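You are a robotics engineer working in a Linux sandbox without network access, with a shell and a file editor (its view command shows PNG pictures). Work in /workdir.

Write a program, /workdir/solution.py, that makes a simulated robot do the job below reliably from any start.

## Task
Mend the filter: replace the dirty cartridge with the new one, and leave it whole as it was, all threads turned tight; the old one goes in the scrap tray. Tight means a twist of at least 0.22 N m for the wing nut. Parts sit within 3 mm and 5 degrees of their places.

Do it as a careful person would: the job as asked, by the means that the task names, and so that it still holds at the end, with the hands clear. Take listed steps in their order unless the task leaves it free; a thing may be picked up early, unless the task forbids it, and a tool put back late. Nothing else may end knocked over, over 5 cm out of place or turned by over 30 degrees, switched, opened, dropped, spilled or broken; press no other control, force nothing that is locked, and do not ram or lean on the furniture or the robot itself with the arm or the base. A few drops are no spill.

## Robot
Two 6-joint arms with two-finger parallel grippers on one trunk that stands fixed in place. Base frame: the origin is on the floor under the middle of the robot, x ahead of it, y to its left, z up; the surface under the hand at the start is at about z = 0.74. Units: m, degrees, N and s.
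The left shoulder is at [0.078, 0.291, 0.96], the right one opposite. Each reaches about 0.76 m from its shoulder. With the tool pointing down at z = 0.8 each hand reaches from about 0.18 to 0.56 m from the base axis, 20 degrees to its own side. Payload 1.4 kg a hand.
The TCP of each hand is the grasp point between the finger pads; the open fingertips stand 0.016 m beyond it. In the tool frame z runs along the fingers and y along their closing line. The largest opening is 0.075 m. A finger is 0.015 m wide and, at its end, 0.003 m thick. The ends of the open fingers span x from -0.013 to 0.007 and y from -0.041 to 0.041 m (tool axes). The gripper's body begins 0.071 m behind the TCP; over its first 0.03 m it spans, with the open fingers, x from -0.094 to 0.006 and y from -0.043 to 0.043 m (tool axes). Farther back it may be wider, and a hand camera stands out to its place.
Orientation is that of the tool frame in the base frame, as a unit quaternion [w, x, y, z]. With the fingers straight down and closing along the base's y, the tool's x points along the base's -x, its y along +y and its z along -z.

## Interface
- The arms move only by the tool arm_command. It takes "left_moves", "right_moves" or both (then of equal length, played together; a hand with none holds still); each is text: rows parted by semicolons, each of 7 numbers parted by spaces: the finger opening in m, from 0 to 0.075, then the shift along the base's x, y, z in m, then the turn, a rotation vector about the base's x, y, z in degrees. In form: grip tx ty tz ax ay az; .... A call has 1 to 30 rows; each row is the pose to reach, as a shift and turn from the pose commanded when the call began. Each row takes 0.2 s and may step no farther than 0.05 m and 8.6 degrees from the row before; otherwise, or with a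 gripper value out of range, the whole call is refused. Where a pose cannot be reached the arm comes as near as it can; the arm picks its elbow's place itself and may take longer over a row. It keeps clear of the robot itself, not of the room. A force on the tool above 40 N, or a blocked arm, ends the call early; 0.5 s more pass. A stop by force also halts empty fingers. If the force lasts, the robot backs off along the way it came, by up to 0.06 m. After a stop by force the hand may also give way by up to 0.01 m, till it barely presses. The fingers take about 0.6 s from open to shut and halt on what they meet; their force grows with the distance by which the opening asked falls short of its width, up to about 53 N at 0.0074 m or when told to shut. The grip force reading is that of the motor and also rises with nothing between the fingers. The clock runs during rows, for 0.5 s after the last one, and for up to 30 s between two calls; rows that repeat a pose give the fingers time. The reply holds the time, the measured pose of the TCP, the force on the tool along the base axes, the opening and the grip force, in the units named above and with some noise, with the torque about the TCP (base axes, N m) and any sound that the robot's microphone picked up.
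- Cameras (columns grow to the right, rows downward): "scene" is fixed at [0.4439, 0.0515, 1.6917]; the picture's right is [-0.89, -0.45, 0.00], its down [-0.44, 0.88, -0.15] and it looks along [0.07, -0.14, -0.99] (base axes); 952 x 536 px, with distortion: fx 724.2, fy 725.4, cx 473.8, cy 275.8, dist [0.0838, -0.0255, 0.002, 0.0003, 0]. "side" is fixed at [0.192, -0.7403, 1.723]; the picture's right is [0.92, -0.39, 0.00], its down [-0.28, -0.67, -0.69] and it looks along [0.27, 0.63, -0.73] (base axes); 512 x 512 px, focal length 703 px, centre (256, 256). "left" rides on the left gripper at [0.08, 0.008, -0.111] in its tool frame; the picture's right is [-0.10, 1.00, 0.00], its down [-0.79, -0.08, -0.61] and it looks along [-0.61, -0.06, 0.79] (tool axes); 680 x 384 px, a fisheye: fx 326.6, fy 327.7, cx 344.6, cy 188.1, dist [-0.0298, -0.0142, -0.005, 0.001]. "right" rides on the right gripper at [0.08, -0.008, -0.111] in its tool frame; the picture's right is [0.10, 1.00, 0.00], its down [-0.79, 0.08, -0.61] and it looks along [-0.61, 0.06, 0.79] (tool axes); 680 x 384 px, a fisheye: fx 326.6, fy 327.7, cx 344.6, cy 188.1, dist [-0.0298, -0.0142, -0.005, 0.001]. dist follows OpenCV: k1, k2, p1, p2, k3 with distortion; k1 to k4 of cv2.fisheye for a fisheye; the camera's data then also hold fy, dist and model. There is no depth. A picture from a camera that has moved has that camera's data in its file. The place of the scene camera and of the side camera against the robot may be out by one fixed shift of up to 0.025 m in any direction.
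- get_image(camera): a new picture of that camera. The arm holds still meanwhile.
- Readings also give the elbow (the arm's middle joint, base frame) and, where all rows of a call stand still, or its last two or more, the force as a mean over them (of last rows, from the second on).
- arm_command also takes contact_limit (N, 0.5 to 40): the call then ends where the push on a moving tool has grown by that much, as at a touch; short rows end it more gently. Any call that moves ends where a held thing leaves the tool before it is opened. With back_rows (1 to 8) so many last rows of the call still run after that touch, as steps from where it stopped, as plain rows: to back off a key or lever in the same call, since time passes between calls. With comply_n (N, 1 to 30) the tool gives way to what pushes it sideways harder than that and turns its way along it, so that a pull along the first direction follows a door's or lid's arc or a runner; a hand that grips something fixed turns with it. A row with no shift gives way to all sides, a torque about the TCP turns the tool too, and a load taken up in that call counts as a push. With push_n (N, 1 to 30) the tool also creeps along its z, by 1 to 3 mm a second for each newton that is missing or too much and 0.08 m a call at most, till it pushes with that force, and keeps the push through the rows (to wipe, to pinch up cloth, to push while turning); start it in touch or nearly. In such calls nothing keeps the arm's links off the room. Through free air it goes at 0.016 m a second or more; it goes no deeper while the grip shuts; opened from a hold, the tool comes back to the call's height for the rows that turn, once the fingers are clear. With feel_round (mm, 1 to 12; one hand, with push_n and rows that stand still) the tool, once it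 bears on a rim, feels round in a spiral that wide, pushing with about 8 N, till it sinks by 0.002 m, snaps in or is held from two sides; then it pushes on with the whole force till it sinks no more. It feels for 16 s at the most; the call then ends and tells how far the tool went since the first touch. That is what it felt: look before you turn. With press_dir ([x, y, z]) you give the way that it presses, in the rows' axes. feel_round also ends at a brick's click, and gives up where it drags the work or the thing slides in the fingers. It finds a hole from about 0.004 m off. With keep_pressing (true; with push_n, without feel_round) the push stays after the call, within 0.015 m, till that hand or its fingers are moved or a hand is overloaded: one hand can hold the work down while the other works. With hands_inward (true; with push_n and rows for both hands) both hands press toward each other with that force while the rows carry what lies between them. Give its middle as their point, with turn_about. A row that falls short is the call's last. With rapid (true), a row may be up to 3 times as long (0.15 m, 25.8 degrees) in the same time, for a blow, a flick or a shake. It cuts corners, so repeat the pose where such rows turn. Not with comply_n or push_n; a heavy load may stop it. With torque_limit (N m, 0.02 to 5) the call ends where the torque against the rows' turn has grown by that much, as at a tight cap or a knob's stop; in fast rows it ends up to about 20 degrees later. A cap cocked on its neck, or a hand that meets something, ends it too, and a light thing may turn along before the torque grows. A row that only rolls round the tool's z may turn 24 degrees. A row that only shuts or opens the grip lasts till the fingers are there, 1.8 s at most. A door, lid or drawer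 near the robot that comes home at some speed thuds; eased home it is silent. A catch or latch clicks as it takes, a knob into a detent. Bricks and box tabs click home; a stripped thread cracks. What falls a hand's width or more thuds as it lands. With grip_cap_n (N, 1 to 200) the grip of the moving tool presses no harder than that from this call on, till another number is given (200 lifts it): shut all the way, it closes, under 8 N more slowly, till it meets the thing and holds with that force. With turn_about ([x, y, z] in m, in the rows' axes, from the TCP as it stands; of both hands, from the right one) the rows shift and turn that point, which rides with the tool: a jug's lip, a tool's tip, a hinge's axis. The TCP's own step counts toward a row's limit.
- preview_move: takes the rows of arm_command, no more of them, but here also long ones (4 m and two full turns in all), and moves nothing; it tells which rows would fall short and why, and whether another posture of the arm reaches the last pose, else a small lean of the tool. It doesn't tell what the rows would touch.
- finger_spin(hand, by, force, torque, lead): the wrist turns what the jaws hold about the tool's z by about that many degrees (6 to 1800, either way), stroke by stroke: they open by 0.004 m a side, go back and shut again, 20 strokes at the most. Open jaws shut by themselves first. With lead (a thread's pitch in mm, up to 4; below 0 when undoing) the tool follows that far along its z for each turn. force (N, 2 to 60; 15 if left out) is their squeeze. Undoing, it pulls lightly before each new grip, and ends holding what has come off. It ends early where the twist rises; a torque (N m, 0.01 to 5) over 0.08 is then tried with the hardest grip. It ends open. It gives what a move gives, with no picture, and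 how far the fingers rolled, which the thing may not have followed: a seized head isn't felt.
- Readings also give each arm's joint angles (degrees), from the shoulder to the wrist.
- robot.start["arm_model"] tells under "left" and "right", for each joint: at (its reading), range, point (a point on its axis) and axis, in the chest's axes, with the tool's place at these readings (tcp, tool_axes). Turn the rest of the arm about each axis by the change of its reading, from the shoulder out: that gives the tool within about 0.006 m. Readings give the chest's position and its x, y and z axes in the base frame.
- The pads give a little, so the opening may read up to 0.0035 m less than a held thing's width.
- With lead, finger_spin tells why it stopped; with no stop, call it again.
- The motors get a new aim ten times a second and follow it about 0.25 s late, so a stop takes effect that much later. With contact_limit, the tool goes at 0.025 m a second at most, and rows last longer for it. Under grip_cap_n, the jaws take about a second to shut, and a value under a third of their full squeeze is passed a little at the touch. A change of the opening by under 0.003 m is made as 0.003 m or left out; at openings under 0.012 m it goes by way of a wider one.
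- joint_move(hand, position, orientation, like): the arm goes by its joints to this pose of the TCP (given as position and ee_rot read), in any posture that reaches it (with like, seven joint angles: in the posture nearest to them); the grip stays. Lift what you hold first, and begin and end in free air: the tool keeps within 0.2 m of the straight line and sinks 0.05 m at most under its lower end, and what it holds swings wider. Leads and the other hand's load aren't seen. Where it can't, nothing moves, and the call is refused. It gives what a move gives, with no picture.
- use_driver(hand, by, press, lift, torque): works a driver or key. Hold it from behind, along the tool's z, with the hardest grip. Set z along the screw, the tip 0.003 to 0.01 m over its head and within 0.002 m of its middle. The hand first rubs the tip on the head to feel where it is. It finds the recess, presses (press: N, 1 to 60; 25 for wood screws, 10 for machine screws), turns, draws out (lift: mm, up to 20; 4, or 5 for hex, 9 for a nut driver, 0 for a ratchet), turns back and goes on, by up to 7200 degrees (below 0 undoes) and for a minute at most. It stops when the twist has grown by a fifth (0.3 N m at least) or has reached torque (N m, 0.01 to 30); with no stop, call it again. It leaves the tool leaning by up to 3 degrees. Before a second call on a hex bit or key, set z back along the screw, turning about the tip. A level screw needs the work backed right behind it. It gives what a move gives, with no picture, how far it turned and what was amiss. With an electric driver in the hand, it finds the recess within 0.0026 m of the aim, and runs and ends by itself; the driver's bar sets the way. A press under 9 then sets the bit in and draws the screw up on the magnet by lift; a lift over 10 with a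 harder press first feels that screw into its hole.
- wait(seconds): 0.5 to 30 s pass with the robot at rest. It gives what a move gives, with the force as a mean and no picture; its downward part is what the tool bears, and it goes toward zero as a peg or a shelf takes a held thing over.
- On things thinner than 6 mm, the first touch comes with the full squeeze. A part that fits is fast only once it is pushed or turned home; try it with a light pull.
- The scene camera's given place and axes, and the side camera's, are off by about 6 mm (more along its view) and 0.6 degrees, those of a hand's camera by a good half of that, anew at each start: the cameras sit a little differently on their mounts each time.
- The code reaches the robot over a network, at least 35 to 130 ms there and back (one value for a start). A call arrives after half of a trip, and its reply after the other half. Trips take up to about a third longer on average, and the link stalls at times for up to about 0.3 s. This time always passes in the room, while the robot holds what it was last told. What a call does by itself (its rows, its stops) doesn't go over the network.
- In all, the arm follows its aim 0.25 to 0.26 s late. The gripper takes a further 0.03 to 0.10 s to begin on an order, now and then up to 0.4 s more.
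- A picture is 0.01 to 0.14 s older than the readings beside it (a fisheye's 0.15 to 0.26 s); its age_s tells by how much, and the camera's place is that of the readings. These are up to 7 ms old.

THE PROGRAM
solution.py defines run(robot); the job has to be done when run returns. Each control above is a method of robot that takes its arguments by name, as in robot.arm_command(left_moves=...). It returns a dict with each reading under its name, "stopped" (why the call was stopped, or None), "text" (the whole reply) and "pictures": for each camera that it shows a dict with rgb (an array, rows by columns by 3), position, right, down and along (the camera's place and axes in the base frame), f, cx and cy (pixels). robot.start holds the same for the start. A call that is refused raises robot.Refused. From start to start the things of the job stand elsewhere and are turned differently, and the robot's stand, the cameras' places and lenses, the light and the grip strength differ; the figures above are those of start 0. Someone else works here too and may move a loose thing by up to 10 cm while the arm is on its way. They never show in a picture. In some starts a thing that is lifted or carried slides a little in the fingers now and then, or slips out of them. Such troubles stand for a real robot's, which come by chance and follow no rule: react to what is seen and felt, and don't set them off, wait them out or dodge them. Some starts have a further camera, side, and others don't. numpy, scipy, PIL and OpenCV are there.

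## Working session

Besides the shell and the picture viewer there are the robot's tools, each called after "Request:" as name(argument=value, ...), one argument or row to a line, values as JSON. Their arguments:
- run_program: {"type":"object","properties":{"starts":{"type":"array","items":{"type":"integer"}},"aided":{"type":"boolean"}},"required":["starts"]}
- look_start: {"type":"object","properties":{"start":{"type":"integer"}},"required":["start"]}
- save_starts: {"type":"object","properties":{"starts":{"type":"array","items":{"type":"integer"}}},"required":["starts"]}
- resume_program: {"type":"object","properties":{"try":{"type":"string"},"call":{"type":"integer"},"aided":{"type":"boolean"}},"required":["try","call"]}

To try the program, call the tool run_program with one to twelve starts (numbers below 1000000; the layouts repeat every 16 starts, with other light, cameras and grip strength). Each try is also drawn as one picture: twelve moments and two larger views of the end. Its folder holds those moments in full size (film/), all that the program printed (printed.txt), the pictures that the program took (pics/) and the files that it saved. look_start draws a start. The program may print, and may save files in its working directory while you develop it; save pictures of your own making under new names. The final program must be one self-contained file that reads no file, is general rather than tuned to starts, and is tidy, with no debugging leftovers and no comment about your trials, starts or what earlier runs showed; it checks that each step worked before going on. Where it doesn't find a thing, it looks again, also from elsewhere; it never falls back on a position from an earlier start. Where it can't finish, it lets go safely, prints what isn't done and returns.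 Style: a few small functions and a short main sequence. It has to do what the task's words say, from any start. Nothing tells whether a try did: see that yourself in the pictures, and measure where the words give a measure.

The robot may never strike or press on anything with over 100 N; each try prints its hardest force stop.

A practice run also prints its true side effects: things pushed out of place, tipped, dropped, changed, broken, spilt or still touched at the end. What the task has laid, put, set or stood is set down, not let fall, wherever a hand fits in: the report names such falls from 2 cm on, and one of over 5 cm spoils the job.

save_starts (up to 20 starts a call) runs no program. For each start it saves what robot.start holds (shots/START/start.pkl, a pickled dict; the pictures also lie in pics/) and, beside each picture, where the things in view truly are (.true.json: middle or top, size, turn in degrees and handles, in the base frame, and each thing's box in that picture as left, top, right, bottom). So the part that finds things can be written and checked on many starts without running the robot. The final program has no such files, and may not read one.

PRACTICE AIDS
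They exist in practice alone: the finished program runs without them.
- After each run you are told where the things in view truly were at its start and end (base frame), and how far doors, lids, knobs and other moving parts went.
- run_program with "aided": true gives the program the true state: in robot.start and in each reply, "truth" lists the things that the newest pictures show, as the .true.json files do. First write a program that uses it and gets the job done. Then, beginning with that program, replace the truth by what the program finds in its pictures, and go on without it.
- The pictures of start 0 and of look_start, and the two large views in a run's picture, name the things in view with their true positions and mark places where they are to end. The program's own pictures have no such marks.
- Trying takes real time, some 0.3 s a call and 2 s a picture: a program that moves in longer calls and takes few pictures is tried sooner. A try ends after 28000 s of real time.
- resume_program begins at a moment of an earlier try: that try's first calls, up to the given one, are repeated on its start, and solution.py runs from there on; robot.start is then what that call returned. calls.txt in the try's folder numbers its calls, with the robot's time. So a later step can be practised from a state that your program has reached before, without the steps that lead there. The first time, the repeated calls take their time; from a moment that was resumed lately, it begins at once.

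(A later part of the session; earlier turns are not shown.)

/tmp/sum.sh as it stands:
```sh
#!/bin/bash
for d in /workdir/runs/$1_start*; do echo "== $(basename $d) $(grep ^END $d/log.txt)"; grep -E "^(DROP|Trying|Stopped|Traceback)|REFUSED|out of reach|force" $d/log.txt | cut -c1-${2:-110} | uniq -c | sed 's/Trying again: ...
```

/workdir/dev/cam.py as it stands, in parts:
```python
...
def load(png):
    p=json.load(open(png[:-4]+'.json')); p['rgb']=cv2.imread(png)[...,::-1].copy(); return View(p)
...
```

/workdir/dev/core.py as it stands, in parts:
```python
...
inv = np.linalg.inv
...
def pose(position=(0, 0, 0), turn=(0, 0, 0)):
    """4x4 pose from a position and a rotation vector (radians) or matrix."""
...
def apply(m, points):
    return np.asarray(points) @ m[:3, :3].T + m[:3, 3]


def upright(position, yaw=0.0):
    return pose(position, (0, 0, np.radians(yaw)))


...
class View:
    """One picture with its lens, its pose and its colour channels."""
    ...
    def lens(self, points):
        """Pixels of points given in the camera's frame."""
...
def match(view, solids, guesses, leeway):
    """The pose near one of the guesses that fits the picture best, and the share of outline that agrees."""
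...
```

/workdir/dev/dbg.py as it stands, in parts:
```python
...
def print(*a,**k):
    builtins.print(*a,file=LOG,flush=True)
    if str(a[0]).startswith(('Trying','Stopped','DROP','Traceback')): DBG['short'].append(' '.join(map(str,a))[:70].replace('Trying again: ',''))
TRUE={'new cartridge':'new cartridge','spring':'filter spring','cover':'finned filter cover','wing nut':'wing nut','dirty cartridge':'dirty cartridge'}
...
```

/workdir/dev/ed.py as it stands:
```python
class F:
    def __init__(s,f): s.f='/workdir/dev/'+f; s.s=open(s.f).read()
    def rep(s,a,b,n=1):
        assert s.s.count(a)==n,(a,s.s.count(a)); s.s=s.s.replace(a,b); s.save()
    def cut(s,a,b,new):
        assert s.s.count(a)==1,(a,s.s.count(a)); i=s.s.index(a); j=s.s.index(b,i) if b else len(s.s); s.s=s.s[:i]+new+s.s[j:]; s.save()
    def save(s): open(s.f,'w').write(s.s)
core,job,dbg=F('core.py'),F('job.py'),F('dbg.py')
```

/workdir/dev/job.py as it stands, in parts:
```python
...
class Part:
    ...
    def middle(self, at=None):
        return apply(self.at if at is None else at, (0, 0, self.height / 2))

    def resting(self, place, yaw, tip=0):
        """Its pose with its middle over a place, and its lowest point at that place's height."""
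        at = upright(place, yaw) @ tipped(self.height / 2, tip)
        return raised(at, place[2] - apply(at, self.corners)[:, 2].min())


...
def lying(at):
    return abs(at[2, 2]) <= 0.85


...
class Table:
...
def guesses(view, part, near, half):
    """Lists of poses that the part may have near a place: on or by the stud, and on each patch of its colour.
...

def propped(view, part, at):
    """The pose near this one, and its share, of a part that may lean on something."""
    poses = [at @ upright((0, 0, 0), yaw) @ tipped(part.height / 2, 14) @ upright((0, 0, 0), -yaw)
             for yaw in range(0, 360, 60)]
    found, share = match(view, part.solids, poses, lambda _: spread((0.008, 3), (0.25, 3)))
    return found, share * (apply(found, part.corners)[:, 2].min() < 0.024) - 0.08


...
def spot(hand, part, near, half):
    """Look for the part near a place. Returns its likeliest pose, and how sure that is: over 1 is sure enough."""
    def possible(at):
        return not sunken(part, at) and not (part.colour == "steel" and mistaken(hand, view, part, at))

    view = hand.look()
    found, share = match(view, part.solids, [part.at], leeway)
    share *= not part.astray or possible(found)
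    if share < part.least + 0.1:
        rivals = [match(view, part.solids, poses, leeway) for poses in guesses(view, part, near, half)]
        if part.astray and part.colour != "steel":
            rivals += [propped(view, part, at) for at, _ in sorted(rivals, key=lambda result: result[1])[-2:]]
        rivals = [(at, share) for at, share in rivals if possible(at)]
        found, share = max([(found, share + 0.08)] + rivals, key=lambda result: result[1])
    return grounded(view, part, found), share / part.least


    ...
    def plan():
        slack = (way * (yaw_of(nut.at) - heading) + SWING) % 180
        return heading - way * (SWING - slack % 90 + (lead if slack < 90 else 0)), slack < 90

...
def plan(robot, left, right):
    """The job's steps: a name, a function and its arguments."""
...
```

Request:
run_program(
  starts=[158,159,160,161,162,163,164,165,166,167,168,169],
  aided=true,
)

```text
start 158: the program ran to its end; ended at 1683 s after 1168 calls; force stops 0; side effects: none; picture: runs/037_start158/film.png
truly, at the start (base frame, m): new cartridge middle [0.525, 0.199, 0.762], turned -98.0 degrees; finned filter cover middle [0.5, 0.05, 0.81], turned -90.0 degrees; wing nut middle [0.5, 0.05, 0.861], turned -90.0 degrees; scrap top [0.55, -0.18, 0.744], turned -90.0 degrees; front sprocket middle [0.28, 0.17, 0.748], turned -78.0 degrees; smallest silver gear middle [0.34, 0.29, 0.749], turned -94.0 degrees; scrap tray middle [0.55, -0.18, 0.756], turned -90.0 degrees
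truly, at the end (base frame, m): new cartridge middle [0.5, 0.05, 0.792], turned -112.0 degrees; finned filter cover middle [0.5, 0.05, 0.81], turned -91.0 degrees; wing nut middle [0.5, 0.05, 0.861], turned -91.0 degrees; dirty cartridge middle [0.552, -0.18, 0.766], turned -97.0 degrees; scrap top [0.55, -0.18, 0.744], turned -90.0 degrees; smallest silver gear middle [0.34, 0.29, 0.749], turned -94.0 degrees; front sprocket middle [0.28, 0.17, 0.748], turned -78.0 degrees; scrap tray middle [0.55, -0.18, 0.756], turned -90.0 degrees
8 notes; last: ['the held thing left the tool.'] END 1168 t 1427

start 159: the program ran to its end; ended at 1960 s after 1341 calls; force stops 0; side effects: none; picture: runs/037_start159/film.png
truly, at the start (base frame, m): new cartridge middle [0.448, 0.283, 0.762], turned -55.0 degrees; finned filter cover middle [0.5, 0.05, 0.81], turned -90.0 degrees; wing nut middle [0.5, 0.05, 0.861], turned -90.0 degrees; scrap top [0.55, -0.18, 0.744], turned -90.0 degrees; front sprocket middle [0.28, 0.17, 0.748], turned -78.0 degrees; smallest silver gear middle [0.34, 0.29, 0.749], turned -94.0 degrees; scrap tray middle [0.55, -0.18, 0.756], turned -90.0 degrees
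truly, at the end (base frame, m): new cartridge middle [0.5, 0.05, 0.792], turned -82.0 degrees; finned filter cover middle [0.5, 0.05, 0.81], turned -91.0 degrees; wing nut middle [0.5, 0.05, 0.861], turned -91.0 degrees; dirty cartridge middle [0.553, -0.177, 0.766], turned -108.0 degrees; scrap top [0.55, -0.18, 0.744], turned -90.0 degrees; smallest silver gear middle [0.34, 0.29, 0.749], turned -94.0 degrees; front sprocket middle [0.28, 0.17, 0.748], turned -78.0 degrees; scrap tray middle [0.55, -0.18, 0.756], turned -90.0 degrees
20 notes; last: ['Trying the other hand: the spring did not get to its place.'] END 1341 t 1738

start 160: the program ran to its end; ended at 1632 s after 1094 calls; force stops 0; side effects: none; picture: runs/037_start160/film.png
truly, at the start (base frame, m): new cartridge middle [0.562, 0.168, 0.762], turned -121.0 degrees; finned filter cover middle [0.5, 0.05, 0.81], turned -90.0 degrees; wing nut middle [0.5, 0.05, 0.861], turned -90.0 degrees; scrap top [0.55, -0.18, 0.744], turned -90.0 degrees; front sprocket middle [0.28, 0.17, 0.748], turned -78.0 degrees; smallest silver gear middle [0.34, 0.29, 0.749], turned -94.0 degrees; scrap tray middle [0.55, -0.18, 0.756], turned -90.0 degrees
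truly, at the end (base frame, m): new cartridge middle [0.5, 0.05, 0.792], turned -166.0 degrees; finned filter cover middle [0.5, 0.05, 0.81], turned -89.0 degrees; wing nut middle [0.5, 0.05, 0.861], turned 88.0 degrees; dirty cartridge middle [0.551, -0.179, 0.766], turned -114.0 degrees; scrap top [0.55, -0.18, 0.744], turned -90.0 degrees; smallest silver gear middle [0.34, 0.29, 0.749], turned -94.0 degrees; front sprocket middle [0.28, 0.17, 0.748], turned -78.0 degrees; scrap tray middle [0.55, -0.18, 0.756], turned -90.0 degrees
4 notes; last: ['the held thing left the tool.'] END 1094 t 1445

start 161: the program ran to its end; ended at 2104 s after 1485 calls; force stops 0; side effects: none; picture: runs/037_start161/film.png
truly, at the start (base frame, m): new cartridge middle [0.54, 0.221, 0.762], turned -79.0 degrees; finned filter cover middle [0.5, 0.05, 0.81], turned -90.0 degrees; wing nut middle [0.5, 0.05, 0.861], turned -90.0 degrees; scrap top [0.55, -0.18, 0.744], turned -90.0 degrees; scrap tray middle [0.55, -0.18, 0.756], turned -90.0 degrees; front sprocket middle [0.28, 0.17, 0.748], turned -78.0 degrees; smallest silver gear middle [0.34, 0.29, 0.749], turned -94.0 degrees
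truly, at the end (base frame, m): new cartridge middle [0.5, 0.05, 0.792], turned -104.0 degrees; finned filter cover middle [0.5, 0.05, 0.81], turned -114.0 degrees; wing nut middle [0.5, 0.05, 0.861], turned 85.0 degrees; dirty cartridge middle [0.552, -0.177, 0.766], turned -114.0 degrees; scrap top [0.55, -0.18, 0.744], turned -90.0 degrees; smallest silver gear middle [0.34, 0.291, 0.749], turned -94.0 degrees; front sprocket middle [0.28, 0.17, 0.748], turned -78.0 degrees; scrap tray middle [0.55, -0.18, 0.756], turned -90.0 degrees
13 notes; last: ['the fingers do not get down beside the wing nut.'] END 1485 t 1900

start 162: the program ran to its end; ended at 1993 s after 1387 calls; force stops 0; side effects: none; picture: runs/037_start162/film.png
truly, at the start (base frame, m): new cartridge middle [0.437, 0.225, 0.762], turned -118.0 degrees; finned filter cover middle [0.5, 0.05, 0.81], turned -90.0 degrees; wing nut middle [0.5, 0.05, 0.861], turned -90.0 degrees; scrap top [0.55, -0.18, 0.744], turned -90.0 degrees; scrap tray middle [0.55, -0.18, 0.756], turned -90.0 degrees; front sprocket middle [0.28, 0.17, 0.748], turned -78.0 degrees; smallest silver gear middle [0.34, 0.29, 0.749], turned -94.0 degrees
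truly, at the end (base frame, m): new cartridge middle [0.5, 0.05, 0.792], turned -132.0 degrees; finned filter cover middle [0.5, 0.05, 0.81], turned -91.0 degrees; wing nut middle [0.5, 0.05, 0.861], turned -91.0 degrees; dirty cartridge middle [0.555, -0.177, 0.766], turned -111.0 degrees; scrap top [0.55, -0.18, 0.744], turned -90.0 degrees; smallest silver gear middle [0.34, 0.29, 0.749], turned -94.0 degrees; front sprocket middle [0.28, 0.17, 0.748], turned -78.0 degrees; scrap tray middle [0.55, -0.18, 0.756], turned -90.0 degrees
12 notes; last: ['the held thing left the tool.'] END 1387 t 1741

start 163: the program ran to its end; ended at 1894 s after 1268 calls; force stops 0; side effects: none; picture: runs/037_start163/film.png
truly, at the start (base frame, m): new cartridge middle [0.408, 0.222, 0.762], turned -56.0 degrees; finned filter cover middle [0.5, 0.1, 0.81], turned -90.0 degrees; wing nut middle [0.5, 0.1, 0.861], turned -90.0 degrees; scrap top [0.55, -0.13, 0.744], turned -90.0 degrees; scrap tray middle [0.55, -0.13, 0.756], turned -90.0 degrees; front sprocket middle [0.28, 0.22, 0.748], turned -78.0 degrees; smallest silver gear middle [0.34, 0.34, 0.749], turned -94.0 degrees
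truly, at the end (base frame, m): new cartridge middle [0.5, 0.1, 0.792], turned -68.0 degrees; finned filter cover middle [0.5, 0.1, 0.81], turned -178.0 degrees; wing nut middle [0.5, 0.1, 0.861], turned -90.0 degrees; dirty cartridge middle [0.551, -0.129, 0.766], turned -112.0 degrees; scrap top [0.55, -0.13, 0.744], turned -90.0 degrees; smallest silver gear middle [0.34, 0.34, 0.749], turned -94.0 degrees; front sprocket middle [0.28, 0.22, 0.748], turned -78.0 degrees; scrap tray middle [0.55, -0.13, 0.756], turned -90.0 degrees
6 notes; last: ['the held thing left the tool.'] END 1268 t 1749

start 164: the program ran to its end; ended at 1553 s after 1025 calls; force stops 0; side effects: none; picture: runs/037_start164/film.png
truly, at the start (base frame, m): new cartridge middle [0.549, 0.234, 0.762], turned -82.0 degrees; finned filter cover middle [0.5, 0.05, 0.81], turned -90.0 degrees; wing nut middle [0.5, 0.05, 0.861], turned -90.0 degrees; scrap top [0.55, -0.18, 0.744], turned -90.0 degrees; front sprocket middle [0.28, 0.17, 0.748], turned -78.0 degrees; smallest silver gear middle [0.34, 0.29, 0.749], turned -94.0 degrees; scrap tray middle [0.55, -0.18, 0.756], turned -90.0 degrees
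truly, at the end (base frame, m): 
35 notes; last: ['Stopped: the spring did not get to its place. Not done: fit the spring'] END 1025 t 1666

start 165: the program ran to its end; ended at 1677 s after 1132 calls; force stops 0; side effects: none; picture: runs/037_start165/film.png
truly, at the start (base frame, m): new cartridge middle [0.454, 0.205, 0.762], turned -119.0 degrees; finned filter cover middle [0.5, 0.05, 0.81], turned -90.0 degrees; wing nut middle [0.5, 0.05, 0.861], turned -90.0 degrees; scrap top [0.55, -0.18, 0.744], turned -90.0 degrees; front sprocket middle [0.28, 0.17, 0.748], turned -78.0 degrees; smallest silver gear middle [0.34, 0.29, 0.749], turned -94.0 degrees; scrap tray middle [0.55, -0.18, 0.756], turned -90.0 degrees
truly, at the end (base frame, m): new cartridge middle [0.5, 0.05, 0.792], turned -140.0 degrees; finned filter cover middle [0.5, 0.05, 0.81], turned -91.0 degrees; wing nut middle [0.5, 0.05, 0.861], turned -91.0 degrees; dirty cartridge middle [0.556, -0.176, 0.766], turned -115.0 degrees; scrap top [0.55, -0.18, 0.744], turned -90.0 degrees; smallest silver gear middle [0.34, 0.29, 0.749], turned -94.0 degrees; front sprocket middle [0.28, 0.17, 0.748], turned -78.0 degrees; scrap tray middle [0.55, -0.18, 0.756], turned -90.0 degrees
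2 notes; last: ['the held thing left the tool.'] END 1132 t 1427

start 166: the program ran to its end; ended at 2048 s after 1417 calls; force stops 0; side effects: none; picture: runs/037_start166/film.png
truly, at the start (base frame, m): new cartridge middle [0.488, 0.235, 0.762], turned -104.0 degrees; finned filter cover middle [0.5, 0.05, 0.81], turned -90.0 degrees; wing nut middle [0.5, 0.05, 0.861], turned -90.0 degrees; scrap top [0.55, -0.18, 0.744], turned -90.0 degrees; scrap tray middle [0.55, -0.18, 0.756], turned -90.0 degrees; front sprocket middle [0.28, 0.17, 0.748], turned -78.0 degrees; smallest silver gear middle [0.34, 0.29, 0.749], turned -94.0 degrees
truly, at the end (base frame, m): new cartridge middle [0.5, 0.05, 0.792], turned -124.0 degrees; finned filter cover middle [0.5, 0.05, 0.81], turned -146.0 degrees; wing nut middle [0.5, 0.05, 0.861], turned -90.0 degrees; dirty cartridge middle [0.552, -0.178, 0.766], turned -110.0 degrees; scrap top [0.55, -0.18, 0.744], turned -90.0 degrees; smallest silver gear middle [0.34, 0.29, 0.749], turned -94.0 degrees; front sprocket middle [0.28, 0.17, 0.748], turned -78.0 degrees; scrap tray middle [0.55, -0.18, 0.756], turned -90.0 degrees
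8 notes; last: ['the held thing left the tool.'] END 1417 t 1799

start 167: the program ran to its end; ended at 1520 s after 1045 calls; force stops 0; side effects: none; picture: runs/037_start167/film.png
truly, at the start (base frame, m): new cartridge middle [0.532, 0.247, 0.762], turned -103.0 degrees; finned filter cover middle [0.5, 0.05, 0.81], turned -90.0 degrees; wing nut middle [0.5, 0.05, 0.861], turned -90.0 degrees; scrap top [0.55, -0.18, 0.744], turned -90.0 degrees; scrap tray middle [0.55, -0.18, 0.756], turned -90.0 degrees; front sprocket middle [0.28, 0.17, 0.748], turned -78.0 degrees; smallest silver gear middle [0.34, 0.29, 0.749], turned -94.0 degrees
truly, at the end (base frame, m): new cartridge middle [0.5, 0.05, 0.792], turned -124.0 degrees; finned filter cover middle [0.5, 0.05, 0.81], turned -91.0 degrees; wing nut middle [0.5, 0.05, 0.861], turned -90.0 degrees; dirty cartridge middle [0.552, -0.178, 0.766], turned -112.0 degrees; scrap top [0.55, -0.18, 0.744], turned -90.0 degrees; smallest silver gear middle [0.34, 0.29, 0.749], turned -94.0 degrees; front sprocket middle [0.28, 0.17, 0.748], turned -78.0 degrees; scrap tray middle [0.55, -0.18, 0.756], turned -90.0 degrees
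2 notes; last: ['the held thing left the tool.'] END 1045 t 1319

start 168: the program ran to its end; ended at 1873 s after 1322 calls; force stops 0; side effects: of spring on the floor; picture: runs/037_start168/film.png
truly, at the start (base frame, m): new cartridge middle [0.53, 0.274, 0.762], turned -89.0 degrees; finned filter cover middle [0.5, 0.05, 0.81], turned -90.0 degrees; wing nut middle [0.5, 0.05, 0.861], turned -90.0 degrees; scrap top [0.55, -0.18, 0.744], turned -90.0 degrees; front sprocket middle [0.28, 0.17, 0.748], turned -78.0 degrees; smallest silver gear middle [0.34, 0.29, 0.749], turned -94.0 degrees; scrap tray middle [0.55, -0.18, 0.756], turned -90.0 degrees
truly, at the end (base frame, m): new cartridge middle [0.285, 0.063, 0.762], turned 163.0 degrees; finned filter cover middle [0.311, -0.035, 0.78], turned 8.0 degrees; wing nut middle [0.388, 0.078, 0.75], turned -77.0 degrees; dirty cartridge middle [0.5, 0.05, 0.792], turned -95.0 degrees; scrap top [0.55, -0.18, 0.744], turned -89.0 degrees; smallest silver gear middle [0.34, 0.29, 0.749], turned -94.0 degrees; front sprocket middle [0.28, 0.17, 0.748], turned -78.0 degrees; scrap tray middle [0.55, -0.18, 0.756], turned -89.0 degrees
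108 notes; last: ['Stopped: the spring did not get to its place. Not done: take off the s'] END 1322 t 1888

start 169: the program ran to its end; ended at 1693 s after 1071 calls; force stops 0; side effects: none; picture: runs/037_start169/film.png
truly, at the start (base frame, m): new cartridge middle [0.554, 0.199, 0.762], turned -117.0 degrees; finned filter cover middle [0.5, 0.05, 0.81], turned -90.0 degrees; wing nut middle [0.5, 0.05, 0.861], turned -90.0 degrees; scrap top [0.55, -0.18, 0.744], turned -90.0 degrees; front sprocket middle [0.28, 0.17, 0.748], turned -78.0 degrees; smallest silver gear middle [0.34, 0.29, 0.749], turned -94.0 degrees; scrap tray middle [0.55, -0.18, 0.756], turned -90.0 degrees
truly, at the end (base frame, m): new cartridge middle [0.5, 0.05, 0.792], turned -135.0 degrees; finned filter cover middle [0.5, 0.05, 0.81], turned -90.0 degrees; wing nut middle [0.5, 0.05, 0.861], turned -92.0 degrees; dirty cartridge middle [0.552, -0.178, 0.766], turned -114.0 degrees; scrap top [0.55, -0.18, 0.744], turned -90.0 degrees; smallest silver gear middle [0.34, 0.29, 0.749], turned -94.0 degrees; front sprocket middle [0.28, 0.17, 0.748], turned -78.0 degrees; scrap tray middle [0.55, -0.18, 0.756], turned -90.0 degrees
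4 notes; last: ['the held thing left the tool.'] END 1071 t 1514
```

```bash
cd /workdir/runs; /tmp/sum.sh 037 90 9 | grep -v "held thing left\|arm_command"; for k in 160 161 165; do echo "-- $k"; awk '/^STEP 12/{f=1} f' 037_start$k/log.txt | grep -v "#" | cut -c1-170 | tail -12; done
```

```text
== 037_start158 END 1168 t 1427
1 DROP wing nut [-76.  22. 118.]
1 DROP spring [ -1.   1. 147.]
1 the spring is not in the fingers.
1 DROP dirty cartridge [  40. -185.   59.]
1 DROP wing nut [-90.  25.  58.]
== 037_start159 END 1341 t 1738
1 DROP wing nut [-78.  21.  58.]
1 DROP dirty cartridge [  5. -24. 145.]
1 DROP spring [-42. -16. 139.]
13 the left hand has no room for the spring.
1 Trying the other hand: the spring did not get to its place.
== 037_start160 END 1094 t 1445
1 DROP wing nut [-61.  17. 141.]
1 DROP spring [-58. -27. 102.]
== 037_start161 END 1485 t 1900
1 DROP wing nut [-42.  12. 142.]
1 the left hand has no room for the wing nut.
1 DROP cover [ 6. -3. 95.]
1 the cover is not in the fingers.
1 DROP spring [-64. -27.  80.]
1 the spring does not get down.
1 DROP wing nut [-92.  21. 142.]
== 037_start162 END 1387 t 1741
1 DROP wing nut [-78.  21.  99.]
1 DROP spring [ -1.   0. 140.]
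1 the spring is not in the fingers.
1 the fingers missed the spring, or caught more than it.
2 the spring is no longer where it was.
1 the fingers missed the spring, or caught more than it.
1 the left hand does not reach [-0.1 -0.   0.1].
1 the spring is no longer where it was.
== 037_start163 END 1268 t 1749
1 DROP wing nut [-60.  17. 142.]
1 DROP spring [-58. -25.  58.]
1 DROP cover [-74. -28.  59.]
== 037_start164 END 1025 t 1666
1 DROP wing nut [-50.  15. 141.]
1 DROP new cartridge [ 16.  64. 142.]
1 DROP spring [  0.  -0. 142.]
3 the spring is no longer where it was.
1 the fingers missed the spring, or caught more than it.
== 037_start165 END 1132 t 1427
1 DROP spring [-42. -17. 139.]
== 037_start166 END 1417 t 1799
1 DROP wing nut [-78.  21.  78.]
1 DROP spring [-75. -32.  61.]
1 DROP spring [-83.   3. 142.]
1 DROP cover [-66. -50. 122.]
== 037_start167 END 1045 t 1319
1 DROP spring [-90. -37.  58.]
== 037_start168 END 1322 t 1888
1 DROP wing nut [-78.  21.  58.]
1 the cover is not in the fingers.
1 DROP spring [-40. -18. 143.]
1 the fingers missed the spring, or caught more than it.
1 the left hand has no room for the spring.
1 the fingers missed the spring, or caught more than it.
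1 the left hand has no room for the spring.
== 037_start169 END 1071 t 1514
1 DROP wing nut [-43.  12. 139.]
1 DROP spring [-82. -35.  61.]
-- 160
  [1024] nut wing nut [  0.    0.  112.4] yaw -10 tilt 0.0 share [0.47] marks 0.39 true [0.0, -0.0, 123.0, -100.0, 0] err [ 0.   0.  -0.6] 
  [1037] nut wing nut [  0.    0.  111.8] yaw 169 tilt 0.0 share [0.47] marks 0.40 true [0.0, -0.0, 122.0, 80.0, 0] err [ 0.   0.  -0.2] 
  [1051] nut wing nut [  0.    0.  111.4] yaw -10 tilt 0.0 share [0.45] marks 0.40 true [0.0, -0.0, 122.0, -100.0, 0] err [ 0.   0.  -0.6] 
  [1063] nut wing nut [  0.    0.  110.7] yaw 14 tilt 0.0 share [0.48] marks 0.41 true [0.0, -0.0, 121.0, 103.0, 0] err [ 0.   0.  -0.3] 
     stroke -1 lead 0 True stopped in row 3 (left hand): the torque grew by the amount  open 38.6 F[-4.1  3.4 -0.6] Tz -0.10
  [1072] nut wing nut [  0.    0.  110.7] yaw 11 tilt 0.0 share [0.46] marks 0.41 true [0.0, -0.0, 121.0, 102.0, 0] err [ 0.   0.  -0.3] 
     stroke -1 lead 6 True stopped in row 9 (left hand): the torque grew by the amount  open 38.4 F[-0.8  0.7  0.1] Tz -0.04
  [1081] nut wing nut [  0.    0.  110.7] yaw 179 tilt 0.0 share [0.47] marks 0.44 true [0.0, -0.0, 121.0, 89.0, 0] err [ 0.   0.  -0.3] 
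     stroke -1 lead 6 True stopped in row 3 (left hand): the torque grew by the amount  open 38.3 F[0.1 0.  0. ] Tz -0.06
  [1088] nut wing nut [  0.    0.  110.7] yaw -2 tilt 0.0 share [0.5] marks 0.41 true [0.0, -0.0, 121.0, 88.0, 0] err [ 0.   0.  -0.3] 
trail [[-5.4, -2.4, 0.0, 2.5, 4.4], [-3.5, -2.1, 0.0, 2.2, 4.3], [-6.8, -4.4, 0.0, 4.0, 8.0]]
END 1094 t 1445
-- 161
  [1422] nut wing nut [  0.    0.  112.3] yaw 171 tilt 0.0 share [0.46] marks 0.40 true [0.0, -0.0, 123.0, -98.0, 0] err [ 0.   0.  -0.7] 
  [1436] nut wing nut [  0.    0.  111.7] yaw 172 tilt 0.0 share [0.44] marks 0.41 true [0.0, -0.0, 122.0, 83.0, 0] err [ 0.   0.  -0.3] 
  [1448] nut wing nut [  0.    0.  111.2] yaw 172 tilt 0.0 share [0.45] marks 0.41 true [0.0, -0.0, 122.0, -96.0, 0] err [ 0.   0.  -0.8] 
  [1461] nut wing nut [  0.    0.  110.5] yaw 14 tilt 0.0 share [0.45] marks 0.41 true [0.0, -0.0, 121.0, 104.0, 0] err [ 0.   0.  -0.5] 
     stroke -1 lead 0 True stopped in row 3 (left hand): the torque grew by the amount  open 38.8 F[-6.4  3.4 -3.4] Tz -0.17
  [1468] nut wing nut [  0.    0.  110.6] yaw 11 tilt 0.0 share [0.44] marks 0.41 true [0.0, -0.0, 121.0, 101.0, 0] err [ 0.   0.  -0.4] 
     stroke -1 lead 6 True stopped in row 10 (left hand): the torque grew by the amount open 38.4 F[-3.7  2.6 -1.4] Tz -0.11
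  [1475] nut wing nut [  0.    0.  110.4] yaw -4 tilt 0.0 share [0.46] marks 0.44 true [0.0, -0.0, 121.0, 86.0, 0] err [ 0.   0.  -0.6] 
     stroke -1 lead 6 True stopped in row 3 (left hand): the torque grew by the amount  open 38.2 F[-1.5  1.7 -0.6] Tz -0.14
  [1480] nut wing nut [  0.    0.  110.5] yaw -5 tilt 0.0 share [0.46] marks 0.43 true [0.0, -0.0, 121.0, 85.0, 0] err [ 0.   0.  -0.5] 
trail [[-4.7, -1.8, 0.0, 1.8, 3.0], [-3.5, -1.6, -0.0, 1.7, 3.7], [-6.7, -4.3, 0.0, 3.9, 7.1]]
END 1485 t 1900
-- 165
  [1059] nut wing nut [  0.    0.  112.2] yaw 170 tilt 0.0 share [0.43] marks 0.41 true [0.0, -0.0, 123.0, 81.0, 0] err [ 0.   0.  -0.8] 
  [1073] nut wing nut [  0.    0.  111.4] yaw 173 tilt 0.0 share [0.45] marks 0.40 true [0.0, -0.0, 122.0, -96.0, 0] err [ 0.   0.  -0.6] 
  [1087] nut wing nut [  0.   0. 111.] yaw 172 tilt 0.0 share [0.47] marks 0.42 true [0.0, -0.0, 122.0, 82.0, 0] err [ 0.  0. -1.] 
  [1102] nut wing nut [  0.    0.  110.5] yaw 12 tilt 0.0 share [0.45] marks 0.42 true [0.0, -0.0, 121.0, -78.0, 0] err [ 0.   0.  -0.5] 
     stroke -1 lead 0 True stopped in row 3 (left hand): the torque grew by the amount  open 38.9 F[-1.7  1.3 -0.3] Tz -0.13
  [1111] nut wing nut [  0.    0.  110.6] yaw 7 tilt 0.0 share [0.42] marks 0.41 true [0.0, -0.0, 121.0, -83.0, 0] err [ 0.   0.  -0.4] 
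     stroke -1 lead 6 True stopped in row 6 (left hand): the torque grew by the amount  open 38.2 F[-0.5  0.7  0.2] Tz -0.01
  [1119] nut wing nut [  0.    0.  110.7] yaw 0 tilt 0.0 share [0.45] marks 0.41 true [0.0, -0.0, 121.0, -90.0, 0] err [ 0.   0.  -0.3] 
     stroke -1 lead 6 True stopped in row 3 (left hand): the torque grew by the amount  open 38.5 F[-0.7  0.2  0.2] Tz -0.08
  [1126] nut wing nut [  0.    0.  110.5] yaw -1 tilt 0.0 share [0.44] marks 0.43 true [0.0, -0.0, 121.0, -91.0, 0] err [ 0.   0.  -0.5] 
trail [[-5.3, -2.1, 0.0, 2.1, 4.1], [-4.6, -2.4, 0.0, 2.1, 4.0], [-6.6, -4.2, 0.1, 3.9, 7.3]]
END 1132 t 1427
```

```bash
cd /workdir/runs; for k in 162 164 168; do echo "-- $k"; awk '/^DROP spring/{f=1} f' 037_start$k/log.txt | grep -v "#\|via" | sed 's/marks [0-9.]* //; s/ err \[[^]]*\]//; s/spring //; s/  */ /g' | cut -c1-140 | head -26; done; echo -- 159;  awk '/^DROP spring/{f=1} f' 037_start159/log.txt | grep -v "#\|via" | sed 's/marks [0-9.]* //; s/ err \[[^]]*\]//; s/spring //; s/  */ /g' | cut -c1-140 | head -4
```

```text
-- 162
DROP [ -1. 0. 140.]
Trying again: the is not in the fingers.
 [429] spot [36.6 66.9 16.9] yaw 81 tilt 95.2 share [0.47, 0.27, 0.25, 0.2] true [-177.0, 119.0, 12.0, 47.0, 16] 
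 [430] chose [(0, 1)] at [39.1 82.5 23.6] y-h 100 pitch -40 roll 0 w 23 room 0
 [435] spot [38.8 69.4 16.7] yaw 89 tilt 98.5 share [0.56] true [-177.0, 119.0, 12.0, 47.0, 16] 
Trying again: the fingers missed the spring, or caught more than it.
 [464] spot [38.9 69.2 16.9] yaw 91 tilt 97.3 share [0.54] true [-177.0, 119.0, 12.0, 47.0, 16] 
 [465] chose [(0, 0)] at [38.7 87.5 20.9] y-h -71 pitch 50 roll 0 w 23 room -3
 [469] spot [-67.8 196.3 13. ] yaw 104 tilt 94.1 share [0.43, 0.41, 0.33, 0.32] true [-177.0, 119.0, 12.0, 47.0, 16] 
 [470] chose [(0, 0)] at [-72.3 214.1 17.7] y-h -70 pitch 50 roll 0 w 23 room 11
 [476] spot [-35. 158.2 11.8] yaw 18 tilt 89.8 share [0.5, 0.39, 0.33, 0.28] true [-177.0, 119.0, 12.0, 47.0, 16] 
 [477] chose [(1, 3)] at [-24.9 161.5 20.4] y-h 30 pitch -5 roll 0 w 23 room 0
 [483] spot None share [0.46, 0.4, 0.36, 0.21] true [-177.0, 119.0, 12.0, 47.0, 16] UNSURE
Trying again: the is no longer where it was.
 [487] spot [-34.6 158.4 12.1] yaw 13 tilt 90.9 share [0.5, 0.45, 0.27] true [-177.0, 119.0, 12.0, 47.0, 16] UNSURE
 [490] spot [-35.7 158.8 11.9] yaw 21 tilt 90.2 share [0.44, 0.21] true [-177.0, 119.0, 12.0, 47.0, 16] UNSURE
 [493] spot [-34.9 156.8 11.8] yaw 24 tilt 88.8 share [0.4, 0.33, 0.27] true [-177.0, 119.0, 12.0, 47.0, 16] UNSURE
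 [496] spot [-36.9 159. 11.8] yaw 4 tilt 90.1 share [0.39, 0.36, 0.3, 0.26] true [-177.0, 119.0, 12.0, 47.0, 16] UNSURE
 [498] spot [-161.2 124.7 11.8] yaw 148 tilt 89.6 share [0.44, 0.4, 0.39, 0.39] true [-177.0, 119.0, 12.0, 47.0, 16] 
 [499] chose [(3, 9)] at [-167.4 128.6 20.4] y-h -8 pitch -5 roll 0 w 23 room 3
 [503] spot [-47. 94.6 11.8] yaw 82 tilt 88.1 share [0.31, 0.3, 0.25, 0.19] true [-177.0, 119.0, 12.0, 47.0, 16] UNSURE
Trying again: the is no longer where it was.
 [506] spot [-56.7 16. 34.3] yaw 74 tilt 90.7 share [0.45, 0.42, 0.36, 0.27] true [-177.0, 119.0, 12.0, 47.0, 16] 
 [507] chose [(2, 6)] at [-58.6 25.9 40.8] y-h 14 pitch 28 roll 0 w 18 room 5
 [511] spot [-53.8 14.6 32.1] yaw 73 tilt 96.8 share [0.31, 0.28, 0.28, 0.27] true [-177.0, 119.0, 12.0, 47.0, 16] UNSURE
Trying again: the fingers missed the spring, or caught more than it.
-- 164
DROP [ 0. -0. 142.]
Trying again: the held thing left the tool.
 [786] spot None share [0.24, 0.24] true [-103.0, -48.0, 9.0, -104.0, 0](old) UNSURE
 [788] spot None share [0.29, 0.22] true [-103.0, -48.0, 9.0, -104.0, 0](old) UNSURE
 [792] spot None share [0.3, 0.26] true [-103.0, -48.0, 9.0, -104.0, 0](old) UNSURE
 [795] spot None share [0.25, 0.25, 0.19, 0.18] true [-103.0, -48.0, 9.0, -104.0, 0](old) UNSURE
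 [798] spot [-47.7 -85.6 17.5] yaw 100 tilt 94.0 share [0.39, 0.33, 0.28, 0.22] true [-103.0, -48.0, 9.0, -104.0, 0](old) UNSURE
 [801] spot [-0.1 0.1 73.7] yaw 2 tilt 0.1 share [0.4, 0.32, 0.29, 0.27] true [-103.0, -48.0, 9.0, -104.0, 0](old) UNSURE
 [804] spot [ 40.3 -336.6 11.8] yaw 22 tilt 87.9 share [0.32, 0.23, 0.0] true [-103.0, -48.0, 9.0, -104.0, 0](old) UNSURE
 [807] spot None share [0.0] true [-103.0, -48.0, 9.0, -104.0, 0](old) UNSURE
 [810] spot [-17.3 54.1 33.2] yaw 122 tilt 97.4 share [0.37, 0.32, 0.23] true [-103.0, -48.0, 9.0, -104.0, 0](old) UNSURE
 [813] spot None share [0.21, 0.17] true [-103.0, -48.0, 9.0, -104.0, 0](old) UNSURE
 [816] spot [-27.5 -48.2 22.9] yaw -0 tilt 5.7 share [0.37, 0.33, 0.21] true [-103.0, -48.0, 9.0, -104.0, 0](old) UNSURE
 [819] spot [ 44. -80.4 19.2] yaw 120 tilt 92.3 share [0.36, 0.28, 0.25, 0.21] true [-103.0, -48.0, 9.0, -104.0, 0](old) UNSURE
 [822] spot [-40.3 59.8 34.1] yaw 15 tilt 92.9 share [0.54, 0.32, 0.24] true [-103.0, -48.0, 9.0, -104.0, 0](old) UNSURE
 [825] spot None share [0.24, 0.18] true [-103.0, -48.0, 9.0, -104.0, 0](old) UNSURE
 [828] spot None share [0.5, 0.39, 0.17] true [-103.0, -48.0, 9.0, -104.0, 0](old) UNSURE
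 [830] spot None share [0.36] true [-103.0, -48.0, 9.0, -104.0, 0](old) UNSURE
 [834] spot [ 15.6 -548.5 11.8] yaw -16 tilt 89.7 share [0.48, 0.34, 0.33, 0.18] true [-103.0, -48.0, 9.0, -104.0, 0](old) UNSURE
 [837] spot None share [0.0] true [-103.0, -48.0, 9.0, -104.0, 0](old) UNSURE
 [840] spot None share [0.41] true [-103.0, -48.0, 9.0, -104.0, 0](old) UNSURE
 [843] spot None share [0.0] true [-103.0, -48.0, 9.0, -104.0, 0](old) UNSURE
 [846] spot [-10.1 513.6 11.8] yaw 121 tilt 89.7 share [0.5, 0.46, 0.2] true [-103.0, -48.0, 9.0, -104.0, 0](old) 
 [847] chose [(0, 10)] at [-20.6 528. 17.8] y-h -93 pitch 40 roll 14 w 23 room 121
 [851] spot None share [0.15, 0.12] true [-103.0, -48.0, 9.0, -104.0, 0](old) UNSURE
Trying again: the is no longer where it was.
-- 168
DROP [-40. -18. 143.]
Trying again: the held thing left the tool.
 [482] spot [ -37.2 -155.4 11.9] yaw 73 tilt 90.3 share [0.5, 0.41, 0.39, 0.31] true [-720.0, -1015.0, -728.0, -9.0, 90] 
 [483] chose [(1, 4)] at [ -33.3 -142.8 20.4] y-h 117 pitch -22 roll 0 w 23 room 0
 [488] spot [ -36.1 -156.6 12. ] yaw 73 tilt 90.7 share [0.29] true [-720.0, -1015.0, -728.0, -9.0, 90](old) UNSURE
Trying again: the fingers missed the spring, or caught more than it.
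 [511] spot [ -35.5 -158.8 12. ] yaw 65 tilt 90.8 share [0.41, 0.28] true [-720.0, -1015.0, -728.0, -9.0, 90](old) UNSURE
 [513] spot [ -34. -156. 11.8] yaw 85 tilt 89.1 share [0.29] true [-720.0, -1015.0, -728.0, -9.0, 90](old) UNSURE
 [516] spot [ -34. -157.2 11.8] yaw 80 tilt 89.7 share [0.31] true [-720.0, -1015.0, -728.0, -9.0, 90](old) UNSURE
 [519] spot [ -35.4 -156.5 12.3] yaw 71 tilt 91.7 share [0.32] true [-720.0, -1015.0, -728.0, -9.0, 90](old) UNSURE
 [522] spot [ 31.9 -77.7 17.9] yaw 3 tilt 91.6 share [0.42, 0.42, 0.29] true [-720.0, -1015.0, -728.0, -9.0, 90](old) 
 [523] chose [(1, 14)] at [ 38. -78.9 23.4] y-h 37 pitch 42 roll 14 w 23 room 0
 [527] spot [ 27. -83.6 18.4] yaw 99 tilt 91.8 share [0.43, 0.24, 0.22] true [-720.0, -1015.0, -728.0, -9.0, 90](old) 
Trying again: the left hand has no room for the spring.
 [532] spot [ 35. -74.5 34. ] yaw 119 tilt 88.0 share [0.42, 0.37, 0.33] true [-720.0, -1015.0, -728.0, -9.0, 90](old) 
 [533] chose [(2, 8)] at [ 25.7 -69.4 39.9] y-h 63 pitch 44 roll 0 w 18 room 1
 [537] spot [ 36.2 -73.7 35.5] yaw 123 tilt 99.2 share [0.34, 0.24] true [-720.0, -1015.0, -728.0, -9.0, 90](old) UNSURE
Trying again: the fingers missed the spring, or caught more than it.
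 [562] spot [ 37.9 -71.1 35.5] yaw 129 tilt 91.1 share [0.39, 0.36] true [-720.0, -1015.0, -728.0, -9.0, 90](old) 
Trying again: the left hand has no room for the spring.
 [564] spot [ 37. -71. 35.8] yaw 125 tilt 86.7 share [0.36] true [-720.0, -1015.0, -728.0, -9.0, 90](old) 
 [565] chose [(2, 4)] at [ 31. -64.3 44.5] y-h -111 pitch -22 roll 0 w 18 room -1
 [570] spot [ 37.6 -70.5 33.6] yaw 129 tilt 84.7 share [0.35] true [-720.0, -1015.0, -728.0, -9.0, 90](old) 
Trying again: the fingers missed the spring, or caught more than it.
 [590] spot [ 37.7 -72.5 34.5] yaw 124 tilt 86.6 share [0.37, 0.36] true [-720.0, -1015.0, -728.0, -9.0, 90](old) 
 [591] chose [(2, 4)] at [ 31.8 -65.7 43.2] y-h -112 pitch -22 roll 0 w 18 room 0
-- 159
DROP [-42. -16. 139.]
Trying again: the held thing left the tool.
 [709] spot [-135.9 -140.5 11.9] yaw 155 tilt 90.5 share [0.34, 0.28, 0.26, 0.17] true [-163.0, -133.0, 9.0, -117.0, 0] UNSURE
 [711] spot None share [0.3, 0.2, 0.16] true [-163.0, -133.0, 9.0, -117.0, 0] UNSURE
```

```bash
cd /workdir/dev; cat > /tmp/coil.py <<'E'
import pickle,glob,cv2,numpy as np,sys
exec(open('/workdir/dev/core.py').read()+open('/workdir/dev/job.py').read())
def coils(view, at, pitch):
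    x, y, _ = apply(inv(at), view.pose[:3, 3])
    angle, z = np.meshgrid(np.arctan2(y, x) + np.linspace(-0.8, 0.8, 9), np.linspace(0, 0.0178, 24))
    points = np.dstack([0.0105 * np.cos(angle), 0.0105 * np.sin(angle), z])
    u, v = np.moveaxis(view.lens(apply(inv(view.pose) @ at, points)).astype(np.float32), -1, 0)
    grey = np.log(cv2.remap(view.channel["grey"], u, v, cv2.INTER_LINEAR) + 10)
    grey -= grey.mean(0)
    amp=abs(np.mean(grey * np.exp(2j * np.pi * z / pitch)))
    return amp, amp/(grey.std()+0.02)
steps=plan(None,None,None); part={a.name:a for s in steps for a in s if isinstance(a,Part)}['spring']
J=[]
for d in sorted(glob.glob('/workdir/runs/032_start*')+glob.glob('/workdir/runs/037_start*')):
    origin=pickle.load(open(d+'/ck6.pkl','rb'))[4]
    for e in pickle.load(open(d+'/log.pkl','rb')):
        t=e['truth'].get('filter spring')
        if e['tag']!='spot' or e['name']!='spring' or not t: continue
        c=np.array(t['centre'])-origin; seen=e['seen']['filter spring']>=e['n']-1
        real=seen and t['tilt'] in range(60,120) and c[2]>0
        junk=e['at'] is not None and lying(e['at']) and np.linalg.norm(part.middle(e['at'])-c)>0.03
        if not(real or junk): continue
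        pic=dict(e['pic']); pic['rgb']=cv2.imdecode(pic['rgb'],1); v=View(pic); v.pose=e['pose']
        if real:
            best=max((coils(v,part.resting((c[0],c[1],c[2]-0.0118),yaw,90),p),p,yaw) for yaw in range(0,180,10) for p in (0.004,0.0044,0.0048,0.0052,0.0056))
            eye=apply(inv(part.resting((c[0],c[1],c[2]-0.0118),best[2],90)),v.pose[:3,3])
            print('real',d[-3:],e['n'],np.round(best[0],3),best[1:],t['yaw'],'endon',round(abs(eye[2])/np.linalg.norm(eye),2))
        if junk:
            m=part.middle(e['at']); J.append((max(coils(v,part.resting((m[0]+a,m[1]+b,m[2]-0.0118),yaw,90),0.0048) for yaw in range(0,180,15) for a in (-.004,0,.004) for b in (-.004,0,.004)),d[-3:],e['n'],(m*1000).round().tolist()))
A=np.array([j[0] for j in J]); print(len(J),np.percentile(A,[50,75,90,97,100],axis=0).round(3).T)
for j in sorted(J,key=lambda j:-j[0][1])[:8]: print(np.round(j[0],3),j[1:])
E
time python3 /tmp/coil.py
```

```text
real 153 736 [0.107 0.35 ] (0.0044, 20) 102.0 endon 0.06
real 153 741 [0.188 0.415] (0.0044, 10) 102.0 endon 0.12
real 153 829 [0.091 0.319] (0.0044, 120) 29.0 endon 0.62
real 153 834 [0.055 0.15 ] (0.0048, 70) 29.0 endon 0.67
real 154 457 [0.073 0.349] (0.0048, 30) 113.0 endon 0.08
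real 154 462 [0.125 0.377] (0.0048, 30) 113.0 endon 0.01
real 154 518 [0.046 0.274] (0.0044, 40) 129.0 endon 0.07
real 154 523 [0.102 0.311] (0.0044, 40) 129.0 endon 0.05
real 154 537 [0.05  0.283] (0.0044, 40) 129.0 endon 0.07
real 154 542 [0.053 0.251] (0.0056, 40) 129.0 endon 0.83
real 154 611 [0.039 0.24 ] (0.0056, 50) -40.0 endon 0.04
real 154 616 [0.031 0.139] (0.0048, 110) -40.0 endon 0.51
real 155 627 [0.14  0.453] (0.0048, 140) -135.0 endon 0.51
real 155 630 [0.099 0.354] (0.0048, 140) -135.0 endon 0.62
real 155 635 [0.249 0.481] (0.0048, 140) -135.0 endon 0.01
real 155 698 [0.103 0.464] (0.0048, 170) -101.0 endon 0.42
real 155 703 [0.038 0.213] (0.0048, 170) -101.0 endon 0.92
real 156 547 [0.091 0.427] (0.0048, 0) -90.0 endon 0.33
real 156 552 [0.084 0.398] (0.0048, 0) -90.0 endon 0.81
real 161 849 [0.062 0.37 ] (0.0048, 0) -89.0 endon 0.42
real 161 854 [0.064 0.346] (0.0048, 10) -89.0 endon 0.74
real 162 679 [0.089 0.362] (0.004, 40) 122.0 endon 0.02
real 162 684 [0.139 0.342] (0.0044, 40) 122.0 endon 0.6
real 162 688 [0.078 0.35 ] (0.004, 30) 122.0 endon 0.08
real 162 693 [0.041 0.165] (0.0056, 130) 122.0 endon 0.24
real 166 427 [0.09  0.364] (0.0048, 90) 177.0 endon 0.48
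real 166 495 [0.112 0.423] (0.0048, 90) 177.0 endon 0.44
real 166 500 [0.102 0.387] (0.0048, 80) 177.0 endon 0.84
187 [[0.027 0.039 0.049 0.07  0.163]
 [0.121 0.155 0.187 0.205 0.245]]
[0.072 0.245] ('157', 585, [10.0, 204.0, 12.0])
[0.069 0.229] ('162', 490, [-27.0, 162.0, 12.0])
[0.069 0.225] ('164', 948, [-69.0, 771.0, 12.0])
[0.081 0.223] ('164', 935, [-185.0, 674.0, 12.0])
[0.069 0.207] ('164', 887, [-269.0, 757.0, 12.0])
[0.044 0.207] ('168', 1289, [65.0, 49.0, 12.0])
[0.042 0.204] ('164', 846, [-15.0, 521.0, 12.0])
[0.088 0.204] ('162', 476, [-26.0, 161.0, 12.0])
real	0m28.674s
user	0m25.874s
sys	0m0.803s
```

```bash
cd /workdir/dev; python3 - <<'E'
exec(open('/workdir/dev/ed.py').read())
job.rep('''def propped(view, part, at):''','''def coils(view, at):
    """How clearly the picture shows the stripes of a spring's coils at this pose."""
    x, y, _ = apply(inv(at), view.pose[:3, 3])
    angle, z = np.meshgrid(np.arctan2(y, x) + np.linspace(-1.1, 1.1, 11), np.linspace(0, 0.0178, 24))
    points = apply(inv(view.pose) @ at, np.dstack([0.0105 * np.cos(angle), 0.0105 * np.sin(angle), z]))
    shade = np.log(cv2.remap(view.channel["grey"], view.lens(points).astype(np.float32), None, cv2.INTER_LINEAR) + 10)
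    shade -= shade.mean(0)
    return abs(np.mean(shade * np.exp(2j * np.pi * z / 0.0046))) / (shade.std() + 0.05)


def seek(view, part, poses):
    """The best pose near one of these, and its share. A lying spring shows little outline, so its coils count."""
    if part.colour != "steel" or not lying(poses[0]):
        return match(view, part.solids, poses, leeway)
    for step in (0.004, 0.003, 0.002, 0.001, 0):
        at = max(poses, key=lambda at: coils(view, at))
        poses = [upright(part.middle(at) + (x, y, 0), 2500 * turn) @ pose(-part.middle(at)) @ at
                 for x, y, turn in itertools.product((-step, 0, step), repeat=3)]
    return at, 1.7 * coils(view, at)


def propped(view, part, at):''')
job.rep('rivals = [match(view, part.solids, poses, leeway) for poses in guesses(view, part, near, half)]','rivals = [seek(view, part, poses) for poses in guesses(view, part, near, half)]')
E
cat > /tmp/evalspot2.py <<'E'
import pickle,glob,cv2,numpy as np,sys
from multiprocessing import Pool
exec(open('/workdir/dev/core.py').read()+open('/workdir/dev/job.py').read())
cv2.setNumThreads(1)
name='spring'; TRUE='filter spring'
def one(d):
    steps=plan(None,None,None); parts={a.name:a for s in steps for a in s if isinstance(a,Part)}
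    part=parts[name]; table=part.table
    cks={i:pickle.load(open(d+f'/ck{i}.pkl','rb')) for i in (6,9) if glob.glob(d+f'/ck{i}.pkl')}
    out=[]
    for e in pickle.load(open(d+'/log.pkl','rb')):
        if e['tag']!='spot' or e['name']!=name or TRUE not in e['truth']: continue
        ck=cks[9] if 9 in cks and e['n']>=cks[9][1] else cks[6]; origin=ck[4]; table.clutter=ck[5]; table.tray=ck[6]
        for k,v in ck[3].items(): parts[k].at=v['at']
        t=e['truth'][TRUE]; c=np.array(t['centre'])-origin; seen=e['seen'][TRUE]>=e['n']-1 and c[2]>0
        if seen and np.hypot(*c[:2])<0.005: continue
        ly=t['tilt'] in range(40,140)
        if not(seen and ly) and e['n']%int(sys.argv[2]): continue
        pic=dict(e['pic']); pic['rgb']=cv2.imdecode(pic['rgb'],1); v=View(pic); v.pose=e['pose']
        part.at=upright((-0.04,-0.02,0)); part.astray=True
        look=c*[1,1,0]+[0.02,0.03,0] if seen else v.pose[:3,3]-v.pose[:3,2]*v.pose[2,3]/v.pose[2,2]
        H=type('H',(),dict(error=0,frame=lambda s,e:pose(-origin),look=lambda s:v))()
        f,s=spot(H,part,look,0.16); dv=(part.middle(f)-c)*1000; err=np.linalg.norm(dv)
        dy=(np.degrees(np.arctan2(f[1,2],f[0,2]))-t['yaw']+180)%180-90
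        out.append((d[-3:],e['n'],bool(seen),ly,round(v.pose[2,3]*1000),round(float(s*part.least),2),round(float(err),1),bool(lying(f)),(part.middle(f)*1000).round().astype(int).tolist(),round(dy)))
    return out
R=sum(Pool(2).map(one,sorted(sum([glob.glob(f'/workdir/runs/{r}_start*') for r in sys.argv[1].split(',')],[])),1),[])
for lab,sel in [('standing ok',lambda r:r[6]<6 and not r[3] and not r[7]),('lying ok',lambda r:r[6]<9 and r[3] and r[7]),('wrong tilt',lambda r:r[6]<12 and r[3]!=r[7]),('junk lying',lambda r:r[6]>=12 and r[7]),('junk standing',lambda r:r[6]>=12 and not r[7])]:
    S=sorted(r[5] for r in R if sel(r)); print(lab,len(S),np.percentile(S,[0,10,25,50,75,90,100]).round(2) if S else '')
for r in sorted([r for r in R if r[6]>=12 or r[3]!=r[7]],key=lambda r:-r[5])[:10]: print(r[:-1])
print('lying (share, err, dyaw)',' '.join(f"{r[1]}:{r[5]},{r[6]:.0f},{r[9]}" for r in R if r[3] and r[2]))
E
time python3 /tmp/evalspot2.py 032,037 3
```

```text
standing ok 65 [0.43 0.52 0.57 0.62 0.68 0.71 0.8 ]
lying ok 16 [0.37 0.42 0.46 0.55 0.64 0.67 0.68]
wrong tilt 0 
junk lying 15 [0.17 0.17 0.23 0.3  0.34 0.35 0.39]
junk standing 93 [0.08 0.08 0.08 0.23 0.33 0.37 0.49]
('168', 816, False, True, 135, 0.49, 1516.1, False, [0, 0, 138])
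('168', 513, False, True, 252, 0.46, 1181.0, False, [-61, -369, 9])
('164', 792, False, False, 278, 0.42, 213.8, False, [-25, -247, 9])
('152', 471, True, False, 277, 0.41, 203.3, False, [0, 0, 134])
('159', 753, True, False, 277, 0.41, 222.4, False, [0, 0, 82])
('162', 498, True, False, 277, 0.41, 246.6, False, [1, 0, 135])
('154', 616, True, True, 85, 0.39, 169.9, True, [-202, 210, 12])
('159', 723, True, False, 253, 0.39, 222.6, False, [0, 0, 82])
('154', 518, True, True, 274, 0.38, 236.0, False, [0, -1, 138])
('168', 519, False, True, 249, 0.38, 1178.2, False, [-59, -376, 9])
lying (share, err, dyaw) 736:0.68,3,6 741:0.31,122,88 829:0.42,4,-9 834:0.25,99,-37 457:0.52,2,2 462:0.66,1,2 518:0.38,236,-82 523:0.29,152,18 537:0.36,215,-8 542:0.36,165,34 611:0.37,5,5 616:0.39,170,20 627:0.68,0,2 630:0.55,4,25 635:0.33,122,22 698:0.63,3,6 703:0.08,206,-84 547:0.66,3,2 552:0.42,2,10 849:0.55,1,4 854:0.34,107,-32 679:0.54,8,3 684:0.34,113,-70 688:0.51,3,0 693:0.31,207,-83 427:0.44,6,10 495:0.56,3,-7 500:0.47,1,-7
real	1m19.698s
user	2m3.831s
sys	0m1.895s
```

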